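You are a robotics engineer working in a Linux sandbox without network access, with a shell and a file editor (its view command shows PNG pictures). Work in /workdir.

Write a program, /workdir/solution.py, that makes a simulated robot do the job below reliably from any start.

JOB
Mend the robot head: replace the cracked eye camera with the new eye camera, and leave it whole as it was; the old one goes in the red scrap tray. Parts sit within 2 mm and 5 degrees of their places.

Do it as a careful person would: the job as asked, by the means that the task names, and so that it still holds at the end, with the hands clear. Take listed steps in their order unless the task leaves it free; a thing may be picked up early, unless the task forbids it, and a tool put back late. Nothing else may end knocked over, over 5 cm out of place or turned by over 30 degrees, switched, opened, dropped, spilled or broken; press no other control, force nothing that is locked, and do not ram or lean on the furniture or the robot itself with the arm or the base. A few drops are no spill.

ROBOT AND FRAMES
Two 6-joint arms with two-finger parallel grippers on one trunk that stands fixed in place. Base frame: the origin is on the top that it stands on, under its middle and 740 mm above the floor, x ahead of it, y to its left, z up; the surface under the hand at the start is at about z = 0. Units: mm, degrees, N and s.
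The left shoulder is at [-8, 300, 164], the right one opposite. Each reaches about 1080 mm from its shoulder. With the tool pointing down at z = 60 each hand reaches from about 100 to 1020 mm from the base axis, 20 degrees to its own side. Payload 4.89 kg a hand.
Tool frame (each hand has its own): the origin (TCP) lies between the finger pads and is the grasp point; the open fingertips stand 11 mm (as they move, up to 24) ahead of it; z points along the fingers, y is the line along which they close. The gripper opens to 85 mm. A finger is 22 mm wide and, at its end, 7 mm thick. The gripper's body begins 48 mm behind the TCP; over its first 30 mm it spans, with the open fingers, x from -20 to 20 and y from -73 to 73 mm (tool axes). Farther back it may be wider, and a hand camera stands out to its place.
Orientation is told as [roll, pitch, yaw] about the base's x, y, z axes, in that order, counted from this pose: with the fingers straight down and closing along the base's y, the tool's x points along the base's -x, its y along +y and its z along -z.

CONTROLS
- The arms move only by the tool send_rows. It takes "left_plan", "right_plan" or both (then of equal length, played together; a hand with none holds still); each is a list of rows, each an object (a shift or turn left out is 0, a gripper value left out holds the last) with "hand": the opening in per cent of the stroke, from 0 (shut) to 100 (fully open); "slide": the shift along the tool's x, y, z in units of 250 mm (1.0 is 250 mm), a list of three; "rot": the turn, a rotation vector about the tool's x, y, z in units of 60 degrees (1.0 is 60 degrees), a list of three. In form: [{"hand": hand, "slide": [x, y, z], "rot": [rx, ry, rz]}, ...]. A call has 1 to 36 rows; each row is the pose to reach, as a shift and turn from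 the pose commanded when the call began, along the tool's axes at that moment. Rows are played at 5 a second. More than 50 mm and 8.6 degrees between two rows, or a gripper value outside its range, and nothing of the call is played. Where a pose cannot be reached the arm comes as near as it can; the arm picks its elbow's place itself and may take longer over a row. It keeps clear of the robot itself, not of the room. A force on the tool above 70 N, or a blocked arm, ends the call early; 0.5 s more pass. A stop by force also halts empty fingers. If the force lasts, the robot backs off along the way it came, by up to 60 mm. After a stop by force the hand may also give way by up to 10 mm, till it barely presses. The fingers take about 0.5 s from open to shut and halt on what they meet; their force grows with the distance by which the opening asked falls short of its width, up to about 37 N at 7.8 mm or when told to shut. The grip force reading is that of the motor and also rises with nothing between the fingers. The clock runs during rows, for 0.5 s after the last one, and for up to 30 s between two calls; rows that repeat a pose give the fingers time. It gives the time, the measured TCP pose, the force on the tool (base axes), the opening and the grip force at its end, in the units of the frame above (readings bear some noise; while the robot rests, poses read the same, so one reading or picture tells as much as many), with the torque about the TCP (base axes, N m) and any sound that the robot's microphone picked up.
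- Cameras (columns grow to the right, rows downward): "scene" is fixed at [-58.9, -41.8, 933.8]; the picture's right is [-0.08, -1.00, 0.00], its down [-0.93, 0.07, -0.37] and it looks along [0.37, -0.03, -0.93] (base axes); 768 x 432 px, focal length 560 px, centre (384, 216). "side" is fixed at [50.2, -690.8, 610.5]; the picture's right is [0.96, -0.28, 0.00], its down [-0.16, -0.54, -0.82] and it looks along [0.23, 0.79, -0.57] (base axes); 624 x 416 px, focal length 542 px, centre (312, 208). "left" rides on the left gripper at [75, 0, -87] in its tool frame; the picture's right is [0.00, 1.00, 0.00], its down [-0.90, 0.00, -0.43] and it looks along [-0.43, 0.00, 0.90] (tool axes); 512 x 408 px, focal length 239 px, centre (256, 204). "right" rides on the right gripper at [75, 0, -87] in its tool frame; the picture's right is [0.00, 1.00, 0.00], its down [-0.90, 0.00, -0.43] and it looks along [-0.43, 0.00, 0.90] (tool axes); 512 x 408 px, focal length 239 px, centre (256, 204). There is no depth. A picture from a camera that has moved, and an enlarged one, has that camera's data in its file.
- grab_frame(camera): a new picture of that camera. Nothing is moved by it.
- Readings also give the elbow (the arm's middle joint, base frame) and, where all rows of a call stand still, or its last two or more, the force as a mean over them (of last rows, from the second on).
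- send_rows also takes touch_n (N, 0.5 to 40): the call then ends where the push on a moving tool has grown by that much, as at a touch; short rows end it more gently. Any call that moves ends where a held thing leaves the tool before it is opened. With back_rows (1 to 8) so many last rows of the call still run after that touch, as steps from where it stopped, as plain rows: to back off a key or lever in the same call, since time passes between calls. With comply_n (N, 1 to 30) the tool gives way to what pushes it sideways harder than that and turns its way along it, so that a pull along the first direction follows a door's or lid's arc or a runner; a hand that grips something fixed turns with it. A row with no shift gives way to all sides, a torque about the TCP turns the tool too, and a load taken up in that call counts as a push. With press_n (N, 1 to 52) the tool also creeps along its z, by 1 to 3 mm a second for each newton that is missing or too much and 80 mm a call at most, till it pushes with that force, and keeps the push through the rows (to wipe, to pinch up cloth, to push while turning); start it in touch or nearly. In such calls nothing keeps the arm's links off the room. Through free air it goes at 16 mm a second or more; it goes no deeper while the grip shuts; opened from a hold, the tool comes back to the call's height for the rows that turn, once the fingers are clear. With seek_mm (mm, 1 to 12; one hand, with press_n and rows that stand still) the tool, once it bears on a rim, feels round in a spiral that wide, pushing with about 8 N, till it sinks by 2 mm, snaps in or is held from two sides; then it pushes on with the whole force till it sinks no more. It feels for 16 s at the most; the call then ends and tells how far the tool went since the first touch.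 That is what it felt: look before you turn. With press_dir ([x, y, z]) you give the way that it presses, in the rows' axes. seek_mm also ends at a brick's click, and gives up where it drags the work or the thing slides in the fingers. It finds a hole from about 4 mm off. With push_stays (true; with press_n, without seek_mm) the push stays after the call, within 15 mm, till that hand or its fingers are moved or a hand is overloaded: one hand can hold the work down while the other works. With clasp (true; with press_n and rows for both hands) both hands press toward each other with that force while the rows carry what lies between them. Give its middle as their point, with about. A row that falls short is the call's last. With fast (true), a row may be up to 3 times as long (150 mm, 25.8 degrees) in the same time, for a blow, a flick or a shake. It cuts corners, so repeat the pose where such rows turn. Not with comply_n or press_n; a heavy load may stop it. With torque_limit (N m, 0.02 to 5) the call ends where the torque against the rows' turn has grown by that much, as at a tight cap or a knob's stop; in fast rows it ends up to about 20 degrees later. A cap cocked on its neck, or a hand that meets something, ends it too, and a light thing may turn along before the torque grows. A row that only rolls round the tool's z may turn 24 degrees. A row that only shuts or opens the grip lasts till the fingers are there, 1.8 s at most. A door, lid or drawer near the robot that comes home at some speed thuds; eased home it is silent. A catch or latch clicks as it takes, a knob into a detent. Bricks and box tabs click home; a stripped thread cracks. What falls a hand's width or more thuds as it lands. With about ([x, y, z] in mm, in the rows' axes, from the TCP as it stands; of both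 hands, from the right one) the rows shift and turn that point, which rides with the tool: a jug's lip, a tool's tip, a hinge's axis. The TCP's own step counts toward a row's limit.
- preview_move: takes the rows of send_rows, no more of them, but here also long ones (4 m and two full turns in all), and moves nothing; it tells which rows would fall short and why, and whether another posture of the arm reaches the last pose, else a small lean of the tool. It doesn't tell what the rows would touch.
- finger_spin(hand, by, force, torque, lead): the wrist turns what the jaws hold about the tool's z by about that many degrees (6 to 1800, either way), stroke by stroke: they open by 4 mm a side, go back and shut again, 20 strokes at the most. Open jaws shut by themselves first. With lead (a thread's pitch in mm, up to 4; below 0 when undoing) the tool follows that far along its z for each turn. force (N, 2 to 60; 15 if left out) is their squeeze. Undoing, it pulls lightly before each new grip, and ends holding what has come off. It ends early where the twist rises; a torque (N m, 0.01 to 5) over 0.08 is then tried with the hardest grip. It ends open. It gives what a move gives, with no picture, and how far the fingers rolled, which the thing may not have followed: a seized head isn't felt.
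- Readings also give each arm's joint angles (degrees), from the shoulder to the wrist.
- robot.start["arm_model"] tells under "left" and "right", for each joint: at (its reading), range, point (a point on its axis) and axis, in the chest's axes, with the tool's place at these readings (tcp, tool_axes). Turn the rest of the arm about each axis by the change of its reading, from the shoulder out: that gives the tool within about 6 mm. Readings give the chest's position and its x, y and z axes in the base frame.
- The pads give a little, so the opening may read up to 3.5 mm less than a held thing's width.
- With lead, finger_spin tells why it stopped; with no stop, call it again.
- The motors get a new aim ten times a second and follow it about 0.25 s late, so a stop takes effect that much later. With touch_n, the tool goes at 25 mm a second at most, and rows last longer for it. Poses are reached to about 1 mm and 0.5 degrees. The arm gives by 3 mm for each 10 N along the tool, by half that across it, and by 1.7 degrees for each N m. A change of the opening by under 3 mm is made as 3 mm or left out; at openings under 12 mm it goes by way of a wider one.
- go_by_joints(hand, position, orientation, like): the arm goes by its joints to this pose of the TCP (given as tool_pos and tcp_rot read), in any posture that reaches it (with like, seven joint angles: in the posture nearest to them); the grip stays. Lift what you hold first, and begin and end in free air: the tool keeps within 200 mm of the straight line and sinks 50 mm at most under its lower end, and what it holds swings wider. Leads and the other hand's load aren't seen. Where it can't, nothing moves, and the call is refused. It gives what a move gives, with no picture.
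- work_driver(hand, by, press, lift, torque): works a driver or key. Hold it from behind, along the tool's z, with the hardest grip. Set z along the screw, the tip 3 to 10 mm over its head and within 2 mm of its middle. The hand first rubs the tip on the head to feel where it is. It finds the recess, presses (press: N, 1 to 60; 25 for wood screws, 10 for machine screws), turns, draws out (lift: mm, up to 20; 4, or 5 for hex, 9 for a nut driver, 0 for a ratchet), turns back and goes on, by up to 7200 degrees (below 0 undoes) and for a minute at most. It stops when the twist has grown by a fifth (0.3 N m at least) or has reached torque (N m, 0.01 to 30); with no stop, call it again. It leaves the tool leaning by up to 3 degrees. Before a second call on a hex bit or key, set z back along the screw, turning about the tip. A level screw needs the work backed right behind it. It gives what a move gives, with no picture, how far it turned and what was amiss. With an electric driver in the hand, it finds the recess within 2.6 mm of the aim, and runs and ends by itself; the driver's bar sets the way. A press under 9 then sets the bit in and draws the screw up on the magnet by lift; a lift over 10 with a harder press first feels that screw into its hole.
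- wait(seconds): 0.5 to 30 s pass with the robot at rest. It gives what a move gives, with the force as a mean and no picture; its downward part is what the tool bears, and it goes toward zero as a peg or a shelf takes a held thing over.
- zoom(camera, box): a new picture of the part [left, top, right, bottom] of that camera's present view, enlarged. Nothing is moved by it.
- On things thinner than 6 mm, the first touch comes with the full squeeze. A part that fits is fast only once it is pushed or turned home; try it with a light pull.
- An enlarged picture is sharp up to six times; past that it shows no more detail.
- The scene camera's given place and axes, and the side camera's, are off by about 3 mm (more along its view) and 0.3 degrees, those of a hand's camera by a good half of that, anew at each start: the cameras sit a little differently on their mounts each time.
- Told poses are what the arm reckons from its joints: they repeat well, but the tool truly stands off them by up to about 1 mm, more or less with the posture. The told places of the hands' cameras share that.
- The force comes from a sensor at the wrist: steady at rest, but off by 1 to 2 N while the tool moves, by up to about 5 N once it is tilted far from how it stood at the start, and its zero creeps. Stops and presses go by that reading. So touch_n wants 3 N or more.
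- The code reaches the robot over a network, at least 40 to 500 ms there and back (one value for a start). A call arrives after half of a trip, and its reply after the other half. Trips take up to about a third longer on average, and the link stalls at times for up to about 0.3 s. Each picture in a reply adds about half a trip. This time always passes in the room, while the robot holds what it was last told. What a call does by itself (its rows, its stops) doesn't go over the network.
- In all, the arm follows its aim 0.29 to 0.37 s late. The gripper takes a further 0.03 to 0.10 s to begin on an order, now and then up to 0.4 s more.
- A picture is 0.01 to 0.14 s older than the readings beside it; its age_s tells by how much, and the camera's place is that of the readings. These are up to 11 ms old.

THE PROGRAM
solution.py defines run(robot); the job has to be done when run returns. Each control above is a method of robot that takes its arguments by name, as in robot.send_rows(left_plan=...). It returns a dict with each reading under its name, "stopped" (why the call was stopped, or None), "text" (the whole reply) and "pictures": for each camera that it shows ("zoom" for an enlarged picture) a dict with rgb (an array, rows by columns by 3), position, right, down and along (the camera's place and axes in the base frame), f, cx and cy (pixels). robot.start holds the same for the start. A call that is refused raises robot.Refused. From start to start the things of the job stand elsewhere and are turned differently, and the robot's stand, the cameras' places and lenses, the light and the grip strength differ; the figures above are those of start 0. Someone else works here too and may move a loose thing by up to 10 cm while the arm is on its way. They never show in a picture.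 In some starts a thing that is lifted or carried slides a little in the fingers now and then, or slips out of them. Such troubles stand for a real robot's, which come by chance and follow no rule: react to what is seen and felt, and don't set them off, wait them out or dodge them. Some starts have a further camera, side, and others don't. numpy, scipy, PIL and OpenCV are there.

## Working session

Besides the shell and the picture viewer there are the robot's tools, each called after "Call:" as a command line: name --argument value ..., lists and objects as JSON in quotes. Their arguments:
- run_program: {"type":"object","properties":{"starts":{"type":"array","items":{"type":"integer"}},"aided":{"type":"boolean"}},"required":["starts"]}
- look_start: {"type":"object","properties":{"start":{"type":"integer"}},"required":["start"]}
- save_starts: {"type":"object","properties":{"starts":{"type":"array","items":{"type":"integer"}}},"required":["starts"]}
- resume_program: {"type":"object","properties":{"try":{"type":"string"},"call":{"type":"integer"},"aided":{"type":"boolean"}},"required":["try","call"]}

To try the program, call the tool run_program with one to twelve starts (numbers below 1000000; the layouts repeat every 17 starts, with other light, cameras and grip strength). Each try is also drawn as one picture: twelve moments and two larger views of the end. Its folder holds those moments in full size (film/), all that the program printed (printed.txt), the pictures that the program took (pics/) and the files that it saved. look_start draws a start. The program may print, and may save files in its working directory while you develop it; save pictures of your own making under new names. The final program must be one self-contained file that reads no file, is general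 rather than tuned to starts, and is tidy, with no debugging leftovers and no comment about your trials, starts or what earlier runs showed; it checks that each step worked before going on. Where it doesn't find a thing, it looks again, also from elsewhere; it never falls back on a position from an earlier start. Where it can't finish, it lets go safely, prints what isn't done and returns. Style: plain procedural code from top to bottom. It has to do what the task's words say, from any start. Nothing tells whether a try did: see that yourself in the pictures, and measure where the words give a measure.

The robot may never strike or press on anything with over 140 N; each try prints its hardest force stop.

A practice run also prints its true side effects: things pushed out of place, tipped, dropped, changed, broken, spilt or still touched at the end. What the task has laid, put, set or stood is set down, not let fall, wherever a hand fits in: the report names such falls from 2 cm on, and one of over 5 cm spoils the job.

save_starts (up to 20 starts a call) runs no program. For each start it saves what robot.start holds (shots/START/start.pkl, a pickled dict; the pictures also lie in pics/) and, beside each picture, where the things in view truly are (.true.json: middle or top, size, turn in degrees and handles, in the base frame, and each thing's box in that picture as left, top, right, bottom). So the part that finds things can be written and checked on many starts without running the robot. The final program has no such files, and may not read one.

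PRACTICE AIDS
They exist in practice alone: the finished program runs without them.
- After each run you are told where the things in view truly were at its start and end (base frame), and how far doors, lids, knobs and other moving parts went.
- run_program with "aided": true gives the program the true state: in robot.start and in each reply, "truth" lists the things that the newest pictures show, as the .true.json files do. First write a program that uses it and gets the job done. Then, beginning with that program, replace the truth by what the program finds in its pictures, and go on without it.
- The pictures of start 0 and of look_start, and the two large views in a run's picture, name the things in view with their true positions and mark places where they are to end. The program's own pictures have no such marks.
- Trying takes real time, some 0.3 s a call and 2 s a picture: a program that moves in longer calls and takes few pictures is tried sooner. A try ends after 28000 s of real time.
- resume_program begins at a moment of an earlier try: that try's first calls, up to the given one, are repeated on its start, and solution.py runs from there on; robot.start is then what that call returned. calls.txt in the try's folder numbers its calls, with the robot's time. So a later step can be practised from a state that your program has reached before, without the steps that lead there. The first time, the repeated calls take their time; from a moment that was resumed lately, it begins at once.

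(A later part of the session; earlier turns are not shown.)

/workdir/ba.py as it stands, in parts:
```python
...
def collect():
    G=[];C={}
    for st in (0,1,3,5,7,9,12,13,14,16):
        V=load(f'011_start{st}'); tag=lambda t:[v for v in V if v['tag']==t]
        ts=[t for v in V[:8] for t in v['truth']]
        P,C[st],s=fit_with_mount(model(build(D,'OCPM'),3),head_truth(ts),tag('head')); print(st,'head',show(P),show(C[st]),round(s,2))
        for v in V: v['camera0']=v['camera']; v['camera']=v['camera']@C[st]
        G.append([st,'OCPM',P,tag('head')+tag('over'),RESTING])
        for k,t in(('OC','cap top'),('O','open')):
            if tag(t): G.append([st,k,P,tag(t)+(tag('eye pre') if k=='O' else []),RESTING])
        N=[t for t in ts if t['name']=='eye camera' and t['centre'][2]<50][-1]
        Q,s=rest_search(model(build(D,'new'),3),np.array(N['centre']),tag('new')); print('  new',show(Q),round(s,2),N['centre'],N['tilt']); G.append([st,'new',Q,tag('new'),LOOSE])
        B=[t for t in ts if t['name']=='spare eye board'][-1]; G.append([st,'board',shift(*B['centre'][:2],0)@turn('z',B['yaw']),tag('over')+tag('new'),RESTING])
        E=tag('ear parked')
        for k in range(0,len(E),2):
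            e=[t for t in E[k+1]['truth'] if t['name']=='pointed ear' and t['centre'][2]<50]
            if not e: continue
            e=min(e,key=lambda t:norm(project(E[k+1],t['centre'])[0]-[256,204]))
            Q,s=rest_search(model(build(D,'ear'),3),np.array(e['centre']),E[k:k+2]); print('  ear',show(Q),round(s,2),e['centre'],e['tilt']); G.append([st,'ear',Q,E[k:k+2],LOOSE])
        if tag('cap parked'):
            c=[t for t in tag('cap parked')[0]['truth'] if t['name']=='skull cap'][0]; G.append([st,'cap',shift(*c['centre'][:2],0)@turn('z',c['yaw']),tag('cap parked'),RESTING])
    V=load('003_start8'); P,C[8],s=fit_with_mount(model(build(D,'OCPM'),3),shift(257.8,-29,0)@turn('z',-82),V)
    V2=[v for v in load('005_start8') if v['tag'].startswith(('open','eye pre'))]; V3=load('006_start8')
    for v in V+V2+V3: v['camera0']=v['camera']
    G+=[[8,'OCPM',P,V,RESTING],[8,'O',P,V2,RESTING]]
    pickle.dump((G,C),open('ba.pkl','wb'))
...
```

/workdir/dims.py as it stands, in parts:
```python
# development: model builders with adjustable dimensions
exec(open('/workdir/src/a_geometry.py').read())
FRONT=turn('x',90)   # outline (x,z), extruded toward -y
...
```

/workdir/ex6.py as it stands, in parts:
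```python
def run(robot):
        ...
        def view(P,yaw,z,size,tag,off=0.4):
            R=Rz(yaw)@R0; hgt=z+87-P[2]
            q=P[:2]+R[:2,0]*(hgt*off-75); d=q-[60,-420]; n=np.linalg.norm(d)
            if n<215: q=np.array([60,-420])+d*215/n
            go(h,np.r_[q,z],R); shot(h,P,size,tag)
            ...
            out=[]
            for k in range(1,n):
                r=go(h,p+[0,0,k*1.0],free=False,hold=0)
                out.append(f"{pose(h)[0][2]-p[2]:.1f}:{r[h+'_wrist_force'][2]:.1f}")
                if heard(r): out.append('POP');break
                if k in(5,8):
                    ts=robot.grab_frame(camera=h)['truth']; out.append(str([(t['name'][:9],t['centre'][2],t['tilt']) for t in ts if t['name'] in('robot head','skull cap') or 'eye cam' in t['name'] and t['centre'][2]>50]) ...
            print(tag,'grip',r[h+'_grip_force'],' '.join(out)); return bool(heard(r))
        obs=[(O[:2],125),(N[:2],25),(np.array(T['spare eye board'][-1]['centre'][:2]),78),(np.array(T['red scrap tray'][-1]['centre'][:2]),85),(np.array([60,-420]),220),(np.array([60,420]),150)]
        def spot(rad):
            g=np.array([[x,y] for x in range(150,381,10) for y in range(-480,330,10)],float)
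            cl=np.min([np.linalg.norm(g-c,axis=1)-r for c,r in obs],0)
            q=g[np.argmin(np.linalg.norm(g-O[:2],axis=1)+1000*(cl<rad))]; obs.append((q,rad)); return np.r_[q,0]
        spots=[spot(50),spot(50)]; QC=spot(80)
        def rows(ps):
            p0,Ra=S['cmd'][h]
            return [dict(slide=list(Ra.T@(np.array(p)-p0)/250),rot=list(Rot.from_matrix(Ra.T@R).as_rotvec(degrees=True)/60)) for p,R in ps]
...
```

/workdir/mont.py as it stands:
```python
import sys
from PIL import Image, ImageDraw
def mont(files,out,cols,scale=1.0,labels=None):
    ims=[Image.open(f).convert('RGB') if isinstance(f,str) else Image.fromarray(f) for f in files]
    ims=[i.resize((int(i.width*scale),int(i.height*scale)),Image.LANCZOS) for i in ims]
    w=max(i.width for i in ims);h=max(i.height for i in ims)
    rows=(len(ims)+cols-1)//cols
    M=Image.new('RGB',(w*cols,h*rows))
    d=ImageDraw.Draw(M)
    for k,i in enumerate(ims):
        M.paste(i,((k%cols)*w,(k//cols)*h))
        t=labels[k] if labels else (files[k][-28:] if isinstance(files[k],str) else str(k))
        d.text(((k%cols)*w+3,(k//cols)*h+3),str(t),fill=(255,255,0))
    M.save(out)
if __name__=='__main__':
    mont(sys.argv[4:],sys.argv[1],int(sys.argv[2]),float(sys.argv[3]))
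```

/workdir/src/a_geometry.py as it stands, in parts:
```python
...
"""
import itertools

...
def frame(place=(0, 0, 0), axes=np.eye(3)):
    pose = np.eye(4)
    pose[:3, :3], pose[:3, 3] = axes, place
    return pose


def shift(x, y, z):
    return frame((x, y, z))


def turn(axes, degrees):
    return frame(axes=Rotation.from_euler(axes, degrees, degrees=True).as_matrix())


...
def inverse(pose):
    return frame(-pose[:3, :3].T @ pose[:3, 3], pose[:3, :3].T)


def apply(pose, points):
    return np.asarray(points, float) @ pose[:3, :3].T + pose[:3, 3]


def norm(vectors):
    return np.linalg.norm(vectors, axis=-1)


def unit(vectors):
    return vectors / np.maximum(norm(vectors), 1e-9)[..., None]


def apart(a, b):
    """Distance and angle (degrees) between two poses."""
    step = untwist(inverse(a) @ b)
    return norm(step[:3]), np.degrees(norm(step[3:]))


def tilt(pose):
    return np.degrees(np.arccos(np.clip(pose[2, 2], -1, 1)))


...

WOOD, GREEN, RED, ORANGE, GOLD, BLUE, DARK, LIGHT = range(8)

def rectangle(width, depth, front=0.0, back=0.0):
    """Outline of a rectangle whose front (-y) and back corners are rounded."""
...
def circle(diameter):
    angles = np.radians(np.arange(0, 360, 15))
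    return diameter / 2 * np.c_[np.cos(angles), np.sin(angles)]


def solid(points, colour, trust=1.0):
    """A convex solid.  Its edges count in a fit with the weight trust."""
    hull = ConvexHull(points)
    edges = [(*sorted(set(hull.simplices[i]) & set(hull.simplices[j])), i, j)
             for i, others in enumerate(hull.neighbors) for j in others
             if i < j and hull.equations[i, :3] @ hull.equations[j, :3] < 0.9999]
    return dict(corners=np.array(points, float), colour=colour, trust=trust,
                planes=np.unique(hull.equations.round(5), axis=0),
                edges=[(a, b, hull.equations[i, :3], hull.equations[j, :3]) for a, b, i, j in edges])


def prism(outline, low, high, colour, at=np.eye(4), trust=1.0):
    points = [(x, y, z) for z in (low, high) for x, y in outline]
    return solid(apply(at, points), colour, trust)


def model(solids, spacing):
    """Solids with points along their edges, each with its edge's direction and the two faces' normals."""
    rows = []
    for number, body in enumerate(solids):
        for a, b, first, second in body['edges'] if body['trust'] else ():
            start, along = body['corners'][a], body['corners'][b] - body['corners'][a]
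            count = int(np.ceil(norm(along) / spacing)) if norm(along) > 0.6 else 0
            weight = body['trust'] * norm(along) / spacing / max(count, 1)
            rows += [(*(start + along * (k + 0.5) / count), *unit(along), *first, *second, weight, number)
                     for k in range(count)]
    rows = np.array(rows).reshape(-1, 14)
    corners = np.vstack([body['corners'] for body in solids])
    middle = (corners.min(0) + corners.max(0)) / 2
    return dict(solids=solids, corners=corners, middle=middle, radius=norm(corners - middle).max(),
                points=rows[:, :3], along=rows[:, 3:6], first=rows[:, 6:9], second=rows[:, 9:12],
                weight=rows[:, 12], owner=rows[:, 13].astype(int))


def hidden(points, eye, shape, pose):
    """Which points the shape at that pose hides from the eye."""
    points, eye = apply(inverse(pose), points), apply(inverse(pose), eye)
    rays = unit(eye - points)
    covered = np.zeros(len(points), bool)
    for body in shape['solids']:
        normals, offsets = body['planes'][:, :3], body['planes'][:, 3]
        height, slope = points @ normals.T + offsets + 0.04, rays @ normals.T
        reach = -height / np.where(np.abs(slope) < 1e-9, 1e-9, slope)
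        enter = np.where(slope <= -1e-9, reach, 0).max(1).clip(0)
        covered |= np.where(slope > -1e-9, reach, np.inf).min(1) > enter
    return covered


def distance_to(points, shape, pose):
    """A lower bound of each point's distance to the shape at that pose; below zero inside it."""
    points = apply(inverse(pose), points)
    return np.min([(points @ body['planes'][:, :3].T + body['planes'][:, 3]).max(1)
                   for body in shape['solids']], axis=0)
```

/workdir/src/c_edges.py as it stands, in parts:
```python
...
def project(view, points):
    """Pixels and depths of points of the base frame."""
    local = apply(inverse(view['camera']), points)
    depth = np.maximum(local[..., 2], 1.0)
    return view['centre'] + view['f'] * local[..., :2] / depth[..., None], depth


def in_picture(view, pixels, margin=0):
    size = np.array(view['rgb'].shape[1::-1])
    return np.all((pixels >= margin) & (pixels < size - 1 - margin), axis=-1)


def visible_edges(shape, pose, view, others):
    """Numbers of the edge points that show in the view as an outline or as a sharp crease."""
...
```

View /workdir/m1.png

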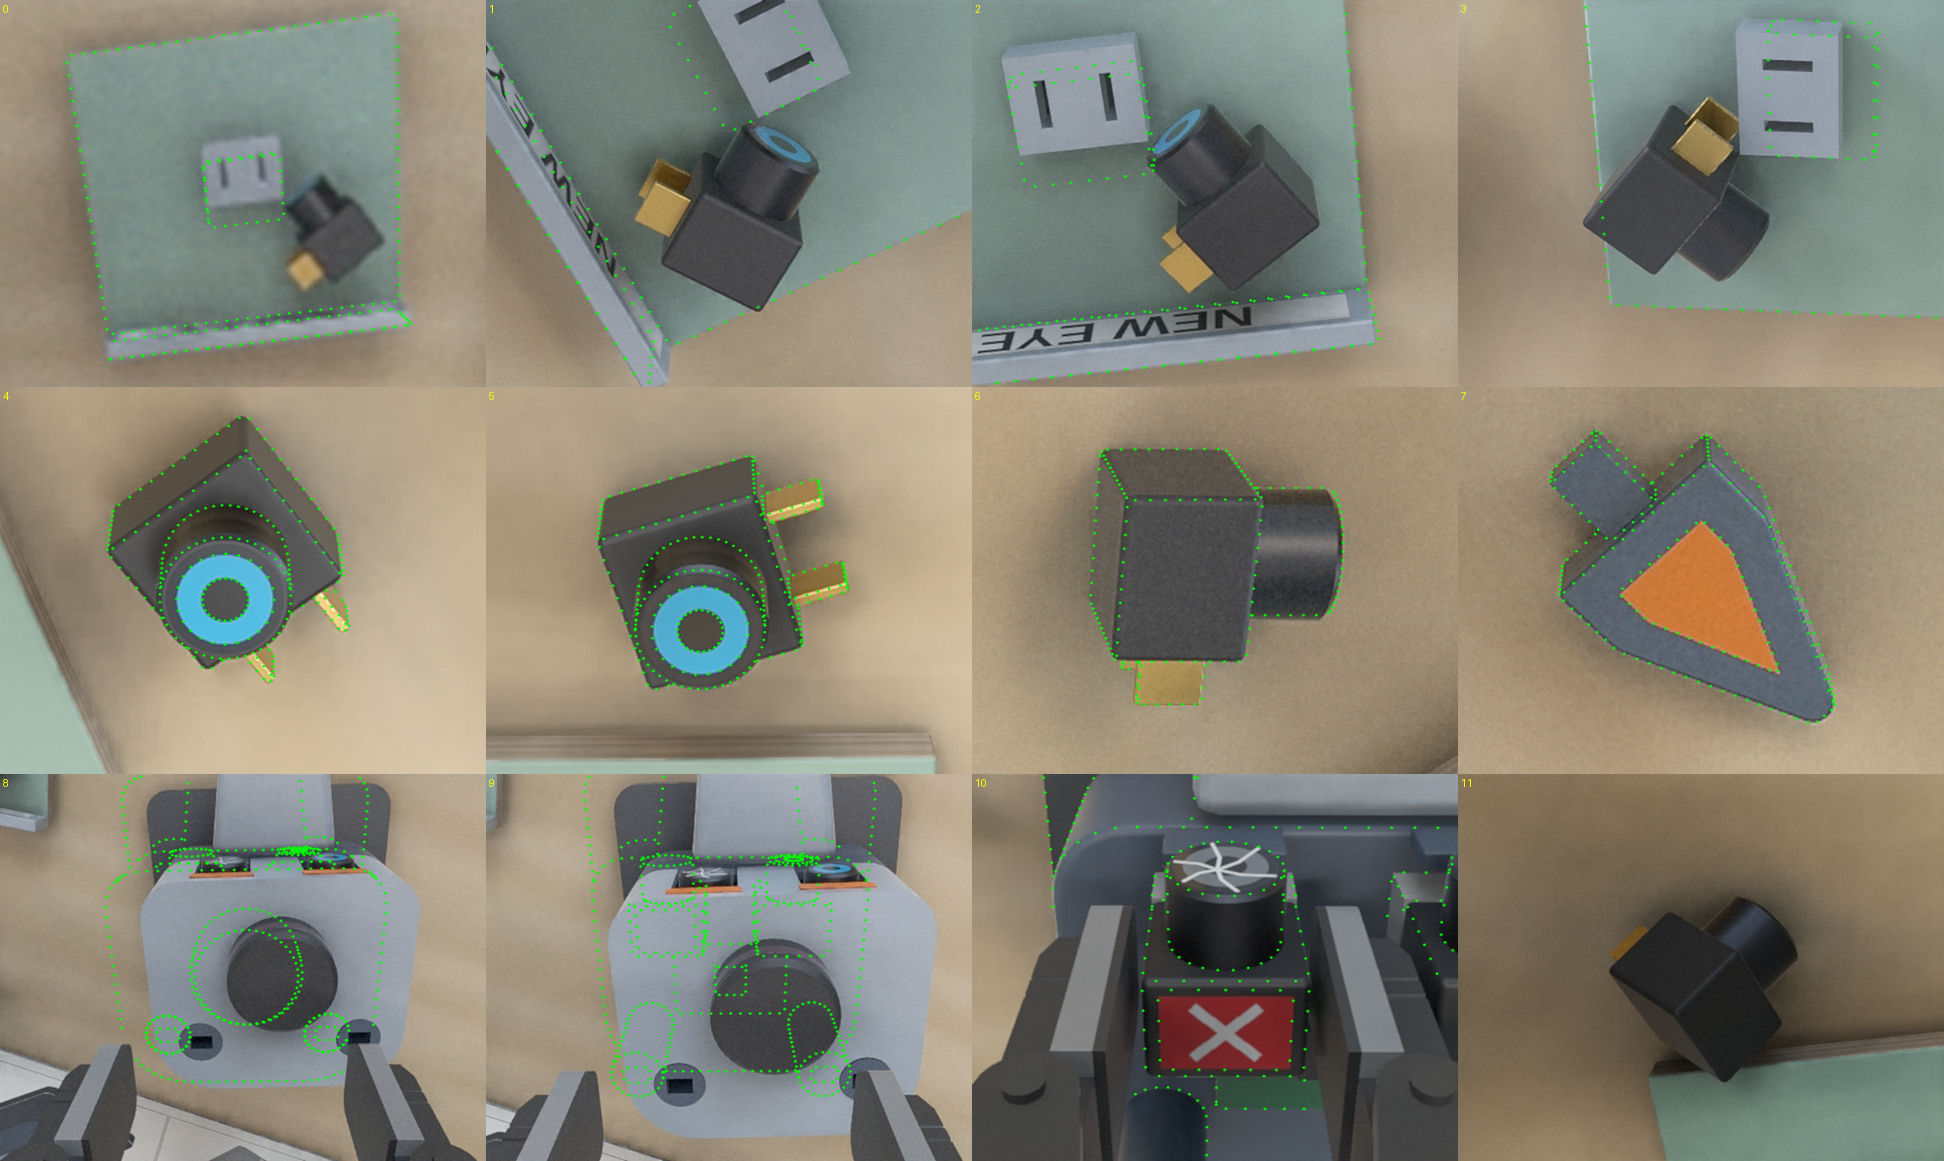

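```bash
cd /workdir && python3 - <<'E'
s=open('src/a_geometry.py').read()
old=s[s.index("def model(solids, spacing):"):s.index("def hidden(")]
new='''def edge_points(solids, spacing):
    """Points along the solids' edges, each with its direction, its two faces' normals and a weight."""
    rows = []
    for body in solids:
        for a, b, first, second in body['edges']:
            start, along = body['corners'][a], body['corners'][b] - body['corners'][a]
            count = int(np.ceil(norm(along) / spacing)) if norm(along) > 0.6 and body['trust'] else 0
            rows += [(*(start + along * (k + 0.5) / count), *unit(along), *first, *second,
                      body['trust'] * norm(along) / spacing / count) for k in range(count)]
    rows = np.array(rows).reshape(-1, 13)
    return dict(points=rows[:, :3], along=rows[:, 3:6], first=rows[:, 6:9], second=rows[:, 9:12],
                weight=rows[:, 12])


def skin_points(shape, count):
    """Points spread over the outer faces, each with its normal and colour; rare colours get more of them."""
    dice, rows = np.random.default_rng(0), []
    for body in shape['solids']:
        corners = body['corners'][body['faces']]
        area = norm(np.cross(corners[:, 1] - corners[:, 0], corners[:, 2] - corners[:, 0])) / 2
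        faces = dice.choice(len(area), int(area.sum() / shape['radius'] ** 2 * count) + 1, p=area / area.sum())
        points = np.einsum('nk,nkj->nj', dice.dirichlet(np.ones(3), len(faces)), corners[faces])
        rows.append(np.c_[points, body['normals'][faces], np.full(len(faces), body['colour'])])
    rows = dice.permutation(np.vstack(rows))
    rows = rows[distance_to(rows[:, :3] + 0.3 * rows[:, 3:6], shape, np.eye(4)) > 0.05]
    groups = [rows[rows[:, 6] == colour] for colour in np.unique(rows[:, 6])]
    shares = np.array([len(group) for group in groups]) ** 0.6
    rows = np.vstack([group[:int(count * share / shares.sum())] for group, share in zip(groups, shares)])
    return dict(skin=rows[:, :3], normals=rows[:, 3:6], colours=rows[:, 6].astype(int))


def model(solids, spacing=None):
    """A shape made of solids; with a spacing also the points by which it is found and measured."""
    corners = np.vstack([body['corners'] for body in solids])
    middle = (corners.min(0) + corners.max(0)) / 2
    shape = dict(solids=solids, corners=corners, middle=middle, radius=norm(corners - middle).max())
    if spacing:
        shape.update(edge_points(solids, spacing), **skin_points(shape, 300 * spacing))
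    return shape


'''
s=s.replace(old,new)
s=s.replace("""                planes=np.unique(hull.equations.round(5), axis=0),""","""                faces=hull.simplices, normals=hull.equations[:, :3],
                planes=np.unique(hull.equations.round(5), axis=0),""")
open('src/a_geometry.py','w').write(s)
E
cat > src/b_things.py <<'E'
# ---------------------------------------------------------------- the things of the job

# The head's frame lies on the table under the middle of the cap, with the snout toward -y.  The eye's frame
# lies in the middle of its body, the ear's at the root of its peg and the cap's in the middle of its rim.
FACING = turn('x', 90)
SEATS = {'cap': shift(0, 0, 71.7),
         'left ear': shift(33, 22, 112.2), 'right ear': shift(-33, 22, 112.2),
         'left eye': shift(21, -28, 92.4), 'right eye': shift(-21, -28, 92.4)}
KNOB = shift(0, -12, 40)


def mirrored(half):
    return [(side * x, *rest) for side in (-1, 1) for x, *rest in half]


def eye_solids(cracked):
    solids = [prism(rectangle(23.6, 17.4), -11.2, 11.2, DARK), prism(circle(17.3), 8.7, 20.9, DARK, FACING)]
    solids += [prism(rectangle(1.3, 8.8), -19.4, -11.2, GOLD, shift(x, 0, 0)) for x in (-6.5, 6.5)]
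    if cracked:
        return solids + [prism(rectangle(19.2, 14.5), 11.2, 11.4, RED)]
    return solids + [prism(circle(12.9), 20.9, 21.1, BLUE, FACING), prism(circle(6.1), 21.1, 21.2, DARK, FACING)]


def ear_solids():
    return [prism(mirrored([(14.7, 0), (14.7, 12.1), (2.1, 40.7)]), -6.15, 6.15, DARK, FACING),
            prism(mirrored([(8.15, 5.35), (8.15, 11.6), (0.35, 30.3)]), 6.15, 6.35, ORANGE, FACING),
            prism(rectangle(8.9, 5.85), -12.2, 0, DARK)]


def cap_solids():
    knob = [(x, y, z) for diameter, z in ((40, 0), (40, 17), (36.5, 19.6)) for x, y in circle(diameter)]
    solids = [prism(rectangle(104, 92, 15, 26), 0, 40, LIGHT), solid(apply(KNOB, knob), DARK)]
    for side in (-1, 1):
        solids += [prism(circle(18.7), 39.8, 40.1, DARK, shift(33 * side, 22, 0)),
                   prism(rectangle(24, 1.2), 31, 34, ORANGE, shift(21 * side, -46.6, 0), 0.3)]
    return solids


def base_solids():
    snout = mirrored([(x, y, z) for x, y in ((26.7, -46), (19.5, -101)) for z in (50.8, 70.3)])
    solids = [prism(rectangle(129.8, 133, 13, 13), 0, 11.5, DARK, shift(0, -7.6, 0), 0.5),
              prism(circle(60), 11.5, 34.4, DARK, trust=0),
              prism(rectangle(103.5, 91.5, 14, 25.6), 34.4, 71.5, DARK, trust=0.5),
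              solid(snout, LIGHT, 0.2),
              prism(rectangle(44, 30), 71.5, 73.3, GREEN, shift(0, 2, 0)),
              prism(rectangle(12, 12), 73.3, 74.8, DARK, shift(0, 2, 0))]
    for side in (-1, 1):
        post, socket = shift(33 * side, 22, 0), shift(21 * side, -28, 0)
        solids += [prism(circle(18.3), 71.5, 111.8, DARK, post), prism(rectangle(9.3, 6.3), 111.8, 112, DARK, post),
                   prism(rectangle(24, 18), 71.5, 81.2, LIGHT, socket)]
        solids += [prism(rectangle(1.9, 9.4), 81.2, 81.3, DARK, socket @ shift(x, 0, 0)) for x in (-6.5, 6.5)]
    return solids


def board_solids():
    return [prism(rectangle(109.5, 95), 0, 10.6, GREEN, shift(0, -2.7, 0)),
            prism(rectangle(26, 20), 10.6, 19.8, LIGHT, shift(0, -8, 0)),
            prism(rectangle(110, 5), 0, 26.5, LIGHT, shift(0, 47.3, 0))]


def tray_solids():
    solids = [prism(rectangle(126, 96, 8, 8), 0, 4, RED, trust=0)]
    for side in (-1, 1):
        solids += [prism(rectangle(124, 4), 0, 28, RED, shift(0, 48 * side, 0)),
                   prism(rectangle(4, 94), 0, 28, RED, shift(63 * side, 0, 0))]
    return solids


def moved_solids(solids, pose):
    return [solid(apply(pose, body['corners']), body['colour'], body['trust']) for body in solids]


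EAR, CAP = model(ear_solids(), 2), model(cap_solids(), 4)
GOOD_EYE, CRACKED_EYE = model(eye_solids(False), 2), model(eye_solids(True), 2)
SHAPES = {'left ear': EAR, 'right ear': EAR, 'cap': CAP, 'new eye': GOOD_EYE, 'sound eye': GOOD_EYE,
          'cracked eye': CRACKED_EYE, 'board': model(board_solids(), 4), 'tray': model(tray_solids(), 4)}


@functools.cache
def head_model(fitted):
    """The head with the given (part, seat) pairs in place."""
    solids = base_solids()
    for part, seat in fitted:
        solids += moved_solids(SHAPES[part]['solids'], SEATS[seat])
    return model(solids, 4)


# ---------------------------------------------------------------- the gripper


def tip_reach(gap):
    """How far the fingertips stand ahead of the TCP at this opening."""
    return np.sqrt(57 ** 2 - (gap / 2 - 5) ** 2) - 32


@functools.cache
def finger_model(gap):
    """What the gripper hides from its own camera, a little enlarged."""
    tip, inner = tip_reach(gap), gap / 2
    solids = [prism(circle(80), -142, -65, DARK)]
    for side in (-1, 1):
        links = ((inner + 3, tip - 38), (inner + 22, tip - 32), (inner + 34, tip - 50), (66, -70), (5, -70))
        solids += [prism(rectangle(24.5, 8.4), tip - 39, tip + 1.2, DARK, shift(0, side * (inner + 3.7), 0)),
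                   prism(rectangle(18, 10), tip - 60, tip - 4, DARK, shift(0, side * (inner + 10), 0)),
                   solid(mirrored([(21, side * y, z) for y, z in links]), DARK)]
    return model(solids)


E
sed -i 's/^import itertools/import functools\nimport itertools/' src/a_geometry.py
cat > dv.py <<'E'
# development helpers for vision
import pickle,glob,time
for _f in sorted(glob.glob('/workdir/src/[a-d]_*.py')): exec(compile(open(_f).read(),_f,'exec'))
from mont import mont
def rd_tool(r,h='right'): return frame(r[h+'_tool_pos'],Rotation.from_euler('xyz',r[h+'_tcp_rot'],degrees=True).as_matrix()@np.diag([-1.,1,-1]))
def mkview(e,C=np.eye(4)):
    p=e['pic'];h=e['h'];A=np.c_[p['right'],p['down'],p['along']];u,_,vt=np.linalg.svd(A)
    cam=frame(p['position'],u@vt);g=e['read'][h+'_finger_gap']
    return dict(rgb=p['rgb'],camera=cam@C,f=p['f'],centre=np.array([p['cx'],p['cy']]),tool=cam@inverse(MOUNT),fingers=finger_model(round(g)),gap=g,tag=e['tag'],truth=e['truth'],read=e['read'],h=h)
def load(run,C=np.eye(4)): return [mkview(e,C) for e in pickle.load(open(f'/workdir/runs/{run}/log.pkl','rb'))]
def overlay(view,items,scale=1,others=()):
    im=cv2.resize(view['rgb'],None,fx=scale,fy=scale,interpolation=cv2.INTER_CUBIC)
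    im=np.clip((im/255.)**0.7*255,0,255).astype(np.uint8).copy()
    for shape,pose in items:
        n=visible_edges(shape,pose,view,others)
        if not len(n): continue
        uv=project(view,apply(pose,shape['points'][n]))[0]*scale-0.5
        for u,v in uv: cv2.circle(im,(int(u*16),int(v*16)),14,(0,255,0),-1,cv2.LINE_AA,4)
    return im
def truth_pose(ts,name):
    c=[t for t in ts if t['name']==name][-1]
    return shift(*c['centre'][:2],0)@turn('z',c['yaw'])
def show(T): return np.round(np.r_[T[:3,3],Rotation.from_matrix(T[:3,:3]).as_euler('xyz',degrees=True)],2)
np.set_printoptions(suppress=True,linewidth=200,precision=2)
FIT={'O':(('sound eye','right eye'),('cracked eye','left eye'))}
FIT['OC']=FIT['O']+(('cap','cap'),); FIT['OCPM']=FIT['OC']+(('left ear','left ear'),('right ear','right ear'))
def shape_of(k): return head_model(FIT[k]) if k in FIT else SHAPES[{'new':'new eye','ear':'left ear'}.get(k,k)]
E
cat > t3.py <<'E'
from dv import *
G,C=pickle.load(open('ba2.pkl','rb'))
G=[g for g in G if not(g[0]==9 and g[1] in('OC','O'))]
for st in (0,1,3,5,7,9,12,13,14,16):
    V=load(f'011_start{st}'); G.append([st,'tray',truth_pose(V[1]['truth'],'red scrap tray'),[dict(V[1],camera0=V[1]['camera'])],RESTING])
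wood={}
for st in C:
    if st==8: V=load('003_start8')[:1]
    else: V=load(f'011_start{st}')[:2]
    px=np.vstack([v['rgb'][:230].reshape(-1,3) for v in V]).astype(float); wood[st]=np.median(px,0)
    print(st,wood[st],[int(np.median(v['rgb'][...,1])) for v in load(f'011_start{st}')][:22] if st!=8 else '')
S={}
for st,kind,P,views,_ in G:
    M=shape_of(kind)
    for v in views:
        v=dict(v,camera=v['camera0']@C[st]); im=cv2.GaussianBlur(v['rgb'].astype(np.float32),(0,0),1.)
        X=apply(P,M['skin']+.2*M['normals']); e=v['camera'][:3,3]; uv=project(v,X)[0]
        ok=in_picture(v,uv,2)&~hidden(X,e,M,P)&~hidden(X,e,v['fingers'],v['tool'])&((unit(e-X)*(M['normals']@P[:3,:3].T)).sum(1)>.3)
        if kind=='board' and v['f']>300: continue
        c=np.log((im[uv[ok,1].astype(int),uv[ok,0].astype(int)]+8)/(wood[st]+8))
        for col in set(M['colours'][ok]): S.setdefault((int(col),kind if col in(DARK,GREEN,RED) and kind in('new','ear','board','tray') else ''),[]).append(c[M['colours'][ok]==col])
        if v['tag'] in('ear parked','cap parked'): S.setdefault((0,''),[]).append(np.log((im[10:400:14,10:150:14].reshape(-1,3)+8)/(wood[st]+8)))
        if v['tag']=='over': S.setdefault((0,'over'),[]).append(np.log((im[5:70:8,200:500:8].reshape(-1,3)+8)/(wood[st]+8)))
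import matplotlib; matplotlib.use('Agg'); import matplotlib.pyplot as plt
fig,ax=plt.subplots(1,2,figsize=(16,8))
for k,c in sorted(S.items()):
    c=np.vstack(c); f=np.c_[c[:,0]-c[:,1],c[:,2]-c[:,1],c.mean(1)]
    print(k,len(c),*[np.percentile(f[:,i],[5,25,50,75,95]) for i in range(3)])
    f=f[np.random.permutation(len(f))[:700]]
    col=['tan','green','red','orange','gold','blue','black','silver'][k[0]]
    ax[0].scatter(f[:,0],f[:,1],s=4,c=col); ax[1].scatter(f[:,1],f[:,2],s=4,c=col)
ax[0].grid();ax[1].grid();plt.tight_layout();plt.savefig('m1.png',dpi=90)
E
python3 t3.py
```

```text
0 [149. 130. 101.] [130, 119, 125, 123, 123, 117, 126, 111, 55, 53, 95, 117, 114, 68, 62, 95, 123, 125, 125, 103, 129, 91]
1 [138. 125. 103.] [120, 119, 108, 104, 116, 131, 131, 121, 64, 66, 95, 127, 131, 61, 58, 88, 128, 122, 142, 114, 129, 106]
3 [183. 161. 127.] [149, 162, 151, 142, 142, 148, 134, 136, 77, 72, 110, 141, 133, 83, 81, 99, 132, 123, 140, 119, 154, 121]
5 [161. 145. 121.] [148, 133, 142, 146, 148, 180, 158, 155, 87, 81, 122, 163, 168, 102, 96]
7 [136. 121.  96.] [122, 107, 117, 106, 105, 131, 136, 121, 71, 66]
9 [126. 112.  92.] [113, 97, 107, 108, 99, 112, 124, 111, 61, 61, 87, 124, 122, 76, 70, 91, 124, 110, 113, 111, 133, 122]
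12 [146. 130. 105.] [123, 123, 111, 110, 108, 124, 117, 129, 59, 59, 105, 123, 126, 98, 89]
13 [166. 148. 120.] [140, 145, 123, 140, 147, 158, 155, 151, 77, 78, 121, 138, 143, 108, 103, 133, 170, 153, 154, 156, 159, 148]
14 [145. 126. 104.] [122, 117, 110, 112, 117, 115, 142, 126, 70, 70, 118, 141, 127, 79, 77, 156, 149, 149, 135, 125, 127, 116]
16 [140. 120.  93.] [116, 110, 99, 101, 98, 95, 103, 99, 53, 53, 74, 109, 116, 58, 62, 82, 100, 103, 90, 80, 115, 91]
8 [138. 128. 111.] Traceback (most recent call last):
  File "/workdir/t3.py", line 24, in <module>
    import matplotlib; matplotlib.use('Agg'); import matplotlib.pyplot as plt
    ^^^^^^^^^^^^^^^^^
ModuleNotFoundError: No module named 'matplotlib'
```

```bash
cd /workdir && python3 - <<'E'
s=open('t3.py').read()
s=s[:s.index("import matplotlib")]+'''
im=np.full((800,1600,3),255,np.uint8)
for x in np.arange(-1,2.1,.5): cv2.line(im,(int((x+1)*260),0),(int((x+1)*260),800),(220,220,220) if x else (150,150,150))
for y in np.arange(-1.5,1.6,.5): cv2.line(im,(0,int(400-y*260)),(1600,int(400-y*260)),(220,220,220) if y else (150,150,150))
for x in np.arange(-2,1.1,.5): cv2.line(im,(int(1340+x*260),0),(int(1340+x*260),800),(220,220,220) if x else (150,150,150))
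for k,c in sorted(S.items()):
    c=np.vstack(c); f=np.c_[c[:,0]-c[:,1],c[:,2]-c[:,1],c.mean(1)]
    print(k,len(c),*[np.percentile(f[:,i],[5,25,50,75,95]) for i in range(3)])
    f=f[np.random.permutation(len(f))[:900]]
    col=[(200,160,110),(0,160,0),(255,0,0),(255,130,0),(220,200,0),(0,100,255),(0,0,0),(160,160,200)][k[0]]
    for r,b,l in f: cv2.circle(im,(int((r+1)*260),int(400-b*260)),1,col,-1); cv2.circle(im,(int(1340+l*260),int(400-b*260)),1,col,-1)
mont([im],'m1.png',1)
'''
s=s.replace("    print(st,wood[st],","    (st,wood[st],")
open('t3.py','w').write(s)
E
python3 t3.py
```

```text
(0, '') 10920 [-0.12 -0.01  0.01  0.02  0.03] [-0.05 -0.03 -0.01  0.    0.18] [-0.27 -0.12 -0.02  0.09  0.26]
(0, 'over') 17100 [-0.03 -0.01  0.    0.01  0.05] [-0.04 -0.02  0.    0.02  0.14] [-0.27  0.    0.08  0.14  0.22]
(1, '') 616 [-0.79 -0.69 -0.57 -0.46 -0.28] [-0.15 -0.12 -0.07 -0.03  0.09] [-1.17 -1.04 -0.93 -0.83 -0.53]
(1, 'board') 6970 [-0.33 -0.31 -0.3  -0.29 -0.14] [0.08 0.11 0.12 0.13 0.18] [-0.63 -0.25 -0.15 -0.05  0.07]
(2, '') 434 [-0.04  0.78  1.09  1.24  1.32] [0.2  0.23 0.26 0.28 0.3 ] [-1.24 -0.89 -0.64 -0.41  0.19]
(2, 'tray') 3881 [0.64 0.99 1.13 1.29 1.6 ] [0.08 0.26 0.29 0.33 0.41] [-1.39 -0.94 -0.77 -0.65 -0.48]
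(3, '') 2813 [0.23 0.4  0.52 0.56 0.58] [-0.72 -0.64 -0.51 -0.16  0.09] [-0.76 -0.58 -0.4  -0.32 -0.18]
(4, '') 693 [-0.09  0.08  0.11  0.14  0.19] [-0.57 -0.48 -0.44 -0.34 -0.19] [-1.09 -0.53 -0.28 -0.06  0.41]
(5, '') 561 [-1.45 -1.14 -0.78 -0.46 -0.12] [0.19 0.37 0.46 0.5  0.53] [-1.16 -0.58 -0.39 -0.23  0.26]
(6, '') 7855 [-0.28 -0.19 -0.13 -0.1   0.08] [0.02 0.22 0.25 0.31 0.39] [-1.42 -1.06 -0.87 -0.65 -0.35]
(6, 'ear') 3002 [-0.28 -0.26 -0.24 -0.13  0.57] [-0.68  0.27  0.37  0.38  0.41] [-0.8  -0.62 -0.52 -0.4  -0.25]
(6, 'new') 2654 [-0.27 -0.16 -0.12 -0.1  -0.01] [0.03 0.18 0.22 0.25 0.34] [-1.46 -1.17 -0.99 -0.85 -0.54]
(7, '') 14392 [-0.22 -0.19 -0.18 -0.16 -0.12] [0.2  0.25 0.26 0.27 0.29] [-0.61 -0.21 -0.04  0.08  0.24]
```

View /workdir/m1.png

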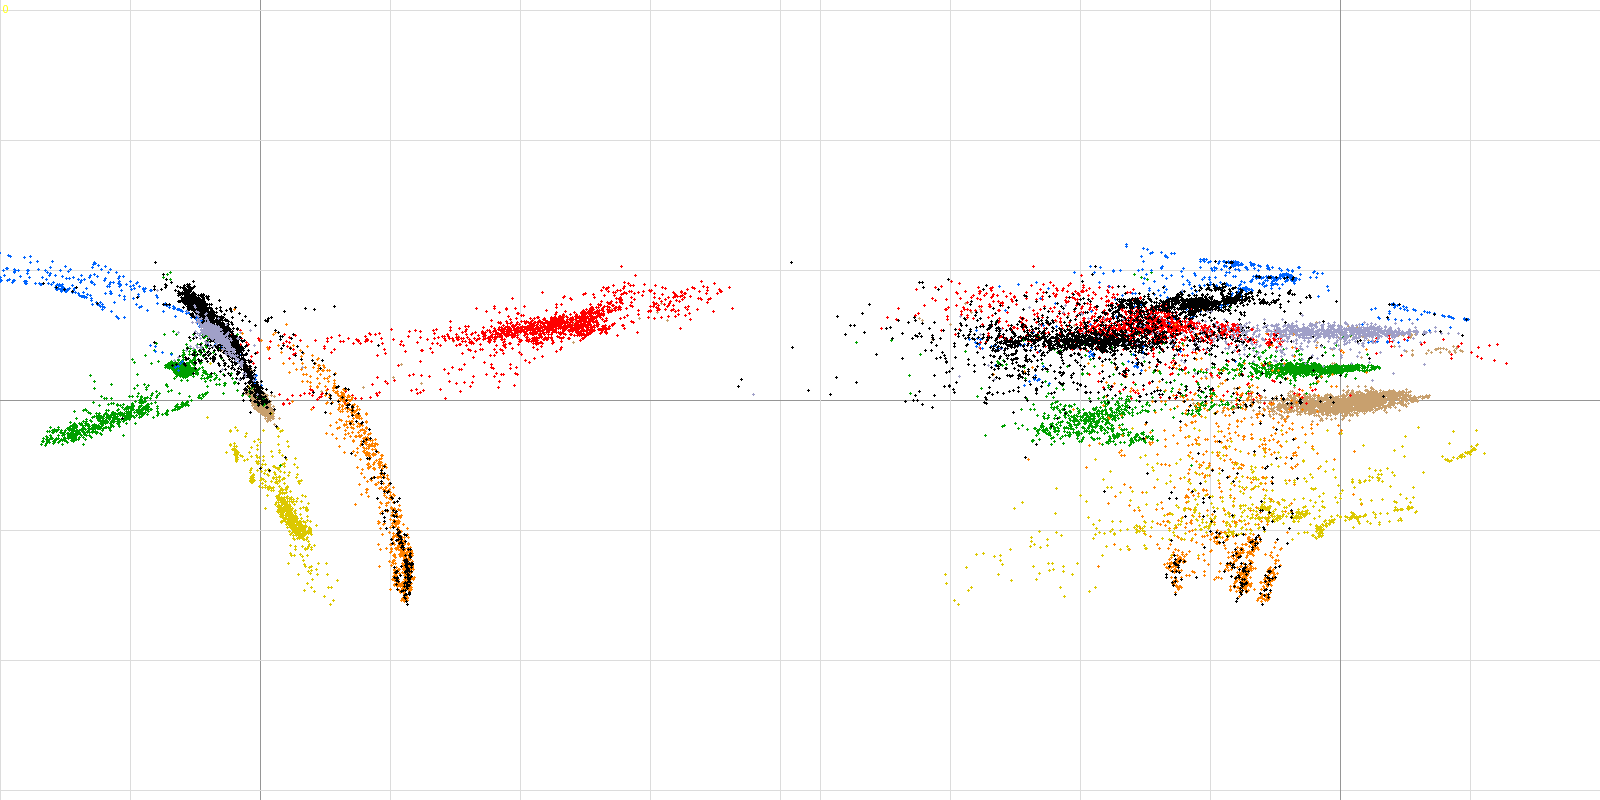

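```bash
cd /workdir && python3 - <<'E'
s=open('src/a_geometry.py').read()
s=s.replace("distance_to(rows[:, :3] + 0.3 * rows[:, 3:6], shape, np.eye(4)) > 0.05","distance_to(rows[:, :3] + 0.05 * rows[:, 3:6], shape, np.eye(4)) > 0.02")
s=s.replace("""    rows = np.vstack([group[:int(count * share / shares.sum())] for group, share in zip(groups, shares)])
""","""    rows = np.vstack([group[:int(count * share / shares.sum())] for group, share in zip(groups, shares)])
    rows = dice.permutation(rows)
""")
s=s.replace("shape['radius'] ** 2 * count) + 1","shape['radius'] ** 2 * 3 * count) + 1")
s=s.replace("WOOD, GREEN, RED, ORANGE, GOLD, BLUE, DARK, LIGHT = range(8)","WOOD, GREEN, RED, ORANGE, GOLD, BLUE, DARK, LIGHT, DIM, UNSEEN = range(10)")
open('src/a_geometry.py','w').write(s)
E
cat > src/d_colours.py <<'E'
# ---------------------------------------------------------------- finding by colours

# How well a colour of the picture (columns) agrees with a colour of a shape (rows).
AGREEMENT = np.array([
    # wood green red orange gold blue dark light dim unseen
    [1.0, -1.0, -1.0, -1.0, -1.0, -1.0, -1.0, -1.0, -1.0, 0.0],  # wood
    [-1.0, 1.0, -1.0, -1.0, -1.0, 0.0, -0.3, -0.5, -0.3, 0.0],  # green
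    [-1.0, -1.0, 1.0, 0.3, -1.0, -1.0, -0.7, -0.2, -0.4, 0.0],  # red
    [-1.0, -1.0, 0.5, 1.5, 0.5, -1.0, -0.7, -0.7, -0.7, 0.0],  # orange
    [-0.8, -1.0, -1.0, 0.5, 2.0, -1.0, 0.1, -0.5, -0.2, 0.0],  # gold
    [-1.0, -0.5, -1.0, -1.0, -1.0, 2.0, -0.3, -0.3, -0.3, 0.0],  # blue
    [-1.0, -1.0, -0.5, -0.5, -0.5, -0.2, 1.0, -0.5, 0.8, 0.0],  # dark
    [-1.0, -1.0, -1.0, -0.5, -1.0, -0.5, -0.7, 1.0, 0.6, 0.0],  # light
], np.float32)
DICE = np.random.default_rng(0)


def colour_map(rgb, wood):
    """Each pixel's colour, judged against the colour of the table."""
    tone = np.log((cv2.GaussianBlur(rgb.astype(np.float32), (0, 0), 0.9) + 8) / (wood + 8))
    red, blue, light = tone[..., 0] - tone[..., 1], tone[..., 2] - tone[..., 1], tone.mean(2)
    grey = (blue > 0.13) | (light < -0.95)
    rules = [(RED, (red > 0.45) & (blue > 0.03)), (ORANGE, red > 0.28), (GOLD, (blue < -0.19) & (red > -0.2)),
             (BLUE, (red < -0.42) & (blue > 0.3)), (GREEN, red < -0.12 - 0.75 * blue.clip(0)),
             (DARK, grey & (light < -0.55)), (DIM, grey & (light < -0.25)), (LIGHT, grey)]
    return np.select([rule for _, rule in rules], [colour for colour, _ in rules], WOOD).astype(np.uint8)


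def colours_without(view, others, margin=2):
    """The view's colour map with the fingers and the other things left out, and a border round it."""
    cover = np.zeros(view['colours'].shape, np.uint8)
    for shape, pose in [(view['fingers'], view['tool']), *others]:
        for body in shape['solids']:
            pixels, depth = project(view, apply(pose, body['corners']))
            if depth.max() > 1:
                cv2.fillConvexPoly(cover, cv2.convexHull(pixels.clip(-20000, 20000).astype(np.int32)), 1)
    cover = cv2.dilate(cover, np.ones((2 * margin + 1,) * 2, np.uint8))
    return np.pad(np.where(cover, UNSEEN, view['colours']), 1, constant_values=UNSEEN)


def colours_at(colours, pixels):
    """Reads a colour map that has a border."""
    columns, rows = np.moveaxis((pixels + 1).clip(0, np.array(colours.shape[::-1]) - 1).astype(int), -1, 0)
    return colours[rows, columns]


def agreement(shape, poses, views, maps, numbers):
    """For many poses at once, how well the given skin points agree with the colour maps."""
    skin, normals = shape['skin'][numbers].astype(np.float32), shape['normals'][numbers].astype(np.float32)
    score = 0
    for view, colours in zip(views, maps):
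        local = (inverse(view['camera']) @ poses).astype(np.float32)
        points = skin @ local[:, :3, :3].transpose(0, 2, 1) + local[:, None, :3, 3]
        toward = -np.einsum('mji,mj->mi', local[:, :3, :3], unit(local[:, :3, 3]))
        pixels = points[..., :2] * (view['f'] / points[..., 2:].clip(1)) + view['centre'].astype(np.float32)
        match = AGREEMENT[shape['colours'][numbers], colours_at(colours, pixels)]
        score += ((toward @ normals.T).clip(0) * match).mean(1)
    return score


def likeness(shape, pose, views, others=()):
    """How well the shape's visible skin agrees with the views, colour by colour: 1 at best, -1 at worst."""
    points, normals = apply(pose, shape['skin'] + 0.1 * shape['normals']), shape['normals'] @ pose[:3, :3].T
    total, weight = 0.0, 3.0
    for view in views:
        eye = view['camera'][:3, 3]
        seen = colours_at(colours_without(view, ()), project(view, points)[0])
        facing = (unit(eye - points) * normals).sum(1).clip(0) * (seen != UNSEEN)
        for cover, place in [(shape, pose), *others]:
            facing[facing > 0] *= ~hidden(points[facing > 0], eye, cover, place)
        total += facing @ AGREEMENT[shape['colours'], seen].clip(-1, 1)
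        weight += facing.sum()
    return total / weight


def scattered(poses, centre, spread):
    """The poses, each shifted and turned about its point centre by a random step of that spread."""
    steps = DICE.normal(size=(len(poses), 6)) * spread
    moved = poses.copy()
    moved[:, :3, :3] = Rotation.from_rotvec(steps[:, 3:]).as_matrix() @ poses[:, :3, :3]
    moved[:, :3, 3] += steps[:, :3] + (poses[:, :3, :3] - moved[:, :3, :3]) @ centre
    return moved


def climb(shape, poses, score, spread, climbers):
    """Improves the best of the poses, each on its own, and gives the clearly different ones, best first."""
    scores = np.concatenate([score(part) for part in np.array_split(poses, len(poses) // 3000 + 1)])
    for size in np.geomspace(1, 0.15, 12):
        best = np.argsort(-scores)[:climbers]
        tries = scattered(np.repeat(poses[best], 14, axis=0), shape['middle'], size * spread)
        tries[::14] = poses[best]
        scores = score(tries).reshape(-1, 14)
        poses, scores = tries[14 * np.arange(len(best)) + scores.argmax(1)], scores.max(1)
        climbers = max(int(climbers * 0.88), 12)
    different = []
    for pose in poses[np.argsort(-scores)]:
        if all(np.any(np.array(apart(pose, other)) > (shape['radius'] / 4, 20)) for other in different):
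            different.append(pose)
    return different


def best_fit(shape, poses, views, spread, reaches, others):
    """Measures each of the poses by edges and gives the best with its quality, which is 1 at best."""
    results = []
    for pose in poses:
        pose, support = fit(shape, pose, views, spread, reaches, others)
        results.append((pose, (support + likeness(shape, pose, views, others)) / 2))
    return max(results, key=lambda result: result[1])


def find_upright(shape, views, low, high, others=()):
    """Finds a large thing that stands on the table with its origin between low and high."""
    maps = [colours_without(view, others) for view in views]
    top = shape['skin'] + 0.1 * shape['normals']
    numbers = np.flatnonzero((shape['normals'][:, 2] > 0.5) & ~hidden(top, (0, 0, 1e4), shape, np.eye(4)))[:130]
    places = np.array([(x, y, 0) for x in np.arange(low[0], high[0], 14) for y in np.arange(low[1], high[1], 14)])
    above = places + (0, 0, np.median(shape['skin'][numbers, 2]))
    seen = np.array([colours_at(colours, project(view, above)[0]) for view, colours in zip(views, maps)])
    places = places[((seen != WOOD) & (seen != UNSEEN)).any(0) & (seen != WOOD).all(0)]
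    if not len(places):
        return None, 0.0
    poses = np.tile([turn('z', yaw) for yaw in range(0, 360, 15)], (len(places), 1, 1))
    poses[:, :3, 3] = np.repeat(places, 24, axis=0)
    poses = climb(shape, poses, lambda poses: agreement(shape, poses, views, maps, numbers),
                  np.array([7, 7, 0, 0, 0, 0.12]), 120)
    return best_fit(shape, poses[:5], views, RESTING, (9, 5, 3, 2), others)


def find_loose(shape, views, point, others=()):
    """Finds a small part that lies near the point in any way."""
    maps = [colours_without(view, ()) for view in views]

    def score(poses):
        lowest = (poses[:, 2, :3] @ shape['corners'].T).min(1) + poses[:, 2, 3]
        return agreement(shape, poses, views, maps, np.arange(200)) + 0.01 * len(views) * (lowest + 1).clip(None, 0)

    poses = np.tile(np.eye(4), (9000, 1, 1))
    poses[:, :3, :3] = Rotation.random(len(poses), random_state=DICE).as_matrix()
    poses[:, :3, 3] = point + DICE.normal(size=(len(poses), 3)) * 5 - poses[:, :3, :3] @ shape['middle']
    poses = climb(shape, poses, score, np.array([3, 3, 3, 0.2, 0.2, 0.2]), 200)
    return best_fit(shape, poses[:8], views, LOOSE, (4, 3, 2, 1.3, 1), others)


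E
cat >> dv.py <<'E'
def load2(run,C=np.eye(4),wood=None):
    V=load(run,C)
    if wood is None: wood=np.median(np.vstack([v['rgb'][:230].reshape(-1,3) for v in V[:2]]),0)
    for v in V: v['colours']=colour_map(v['rgb'],wood)
    return V
PAL=np.array([(200,160,110),(0,170,0),(255,0,0),(255,130,0),(255,240,0),(0,100,255),(0,0,0),(230,230,255),(110,110,130),(255,0,255)],np.uint8)
E
cat > t4.py <<'E'
from dv import *
G,C=pickle.load(open('ba2.pkl','rb'))
ims=[]
for st in (0,1,3,5,7,9,12,13,14,16):
    V=load2(f'011_start{st}'); tag=lambda t:[v for v in V if v['tag']==t]
    ims+=[PAL[colours_without(V[0],())],PAL[V[1]['colours']],PAL[V[3]['colours']],PAL[V[8]['colours']]] if st in(1,3,9,13,16) else []
    ref=lambda k:[g for g in G if g[0]==st and g[1]==k]
    out=[]
    for k in('OCPM','board','tray'):
        t=time.time(); P,q=find_upright(shape_of(k),tag('over'),(80,-520),(480,380))
        R=ref(k)[0][2] if k!='tray' else truth_pose(V[1]['truth'],'red scrap tray')
        out.append(f"{k} {np.round(apart(P,R),1)} q{q:.2f} {time.time()-t:.1f}s")
    N=[t for v in V[:8] for t in v['truth'] if t['name']=='eye camera' and t['centre'][2]<50][-1]
    for k,views,c,R in [('new',tag('new'),N['centre'],ref('new')[0][2] if ref('new') else np.eye(4))]+[('ear',[v for v in V if any(np.array_equal(v['rgb'],w['rgb']) for w in g[3])],apply(g[2],EAR['middle']),g[2]) for g in ref('ear')]:
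        t=time.time(); P,q=find_loose(shape_of(k),views,np.array(c)+DICE.normal(size=3)*4)
        out.append(f"{k} {np.round(apart(P,R),1)} q{q:.2f} {time.time()-t:.1f}s")
        if st==7: print(show(P),tilt(P))
    print(st,' | '.join(out))
mont(ims,'m1.png',5,.7)
E
python3 t4.py
```

```text
0 OCPM [3.9 0.4] q0.84 0.6s | board [3.2 0.3] q0.81 0.2s | tray [  6.8 179.7] q0.77 0.2s | new [  9.3 164.4] q0.61 0.6s | ear [1.  0.9] q0.76 0.5s | ear [2.2 6.1] q0.73 0.4s
1 OCPM [3.7 0.4] q0.87 0.3s | board [3.4 0.7] q0.79 0.2s | tray [  6.4 179.4] q0.77 0.2s | new [1.  1.5] q0.85 0.6s | ear [  1.1 179.8] q0.70 0.5s | ear [1.  2.2] q0.76 0.4s
3 OCPM [2.5 0.1] q0.81 0.3s | board [2.4 0.1] q0.85 0.2s | tray [4.4 0.8] q0.64 0.2s | new [2.7 6.4] q0.62 0.9s | ear [2.9 0.2] q0.68 0.5s | ear [9.9 7.4] q0.65 0.4s
5 OCPM [2.  0.2] q0.83 0.4s | board [1.5 0.2] q0.79 0.2s | tray [  7.9 179.7] q0.74 0.2s | new [4.5 2.3] q0.65 0.8s | ear [  2.2 179.9] q0.56 0.5s
[ 134.09 -264.01   20.88   51.02   45.19  -99.98] 63.681931637589685
7 OCPM [2.9 0.1] q0.81 0.6s | board [3.2 0.2] q0.88 0.2s | tray [3.3 0.6] q0.78 0.2s | new [296.8 131.7] q0.74 0.7s
9 OCPM [1.5 0.1] q0.78 0.5s | board [1.6 0.4] q0.81 0.2s | tray [5.3 1. ] q0.75 0.2s | new [2.3 1.7] q0.79 0.8s | ear [  2.2 179.4] q0.69 0.5s | ear [2.6 2. ] q0.80 0.5s
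12 OCPM [1.2 0.3] q0.85 0.5s | board [0.9 0.4] q0.86 0.2s | tray [3.5 0.8] q0.77 0.2s | new [1.9 1.2] q0.87 0.7s | ear [  1.4 179.8] q0.78 0.5s
13 OCPM [1.8 0.2] q0.85 0.3s | board [1.5 0.3] q0.85 0.2s | tray [5.1 0.3] q0.75 0.2s | new [1.5 2.3] q0.85 0.5s | ear [  1.  179.8] q0.74 0.5s | ear [ 4.1 12.9] q0.75 0.4s
14 OCPM [1.8 0.5] q0.79 0.4s | board [2.7 0.7] q0.78 0.2s | tray [6.9 1.4] q0.78 0.2s | new [0.8 1. ] q0.74 0.5s | ear [1.7 1.1] q0.57 0.4s | ear [2.  7.9] q0.65 0.4s
16 OCPM [135.5 141.9] q0.22 0.7s | board [3.4 0.1] q0.80 0.2s | tray [  4.3 177.9] q0.67 0.2s | new [8.7 4.3] q0.62 0.9s | ear [  5.1 179.4] q0.72 0.5s | ear [ 4. 12.] q0.73 0.4s
```

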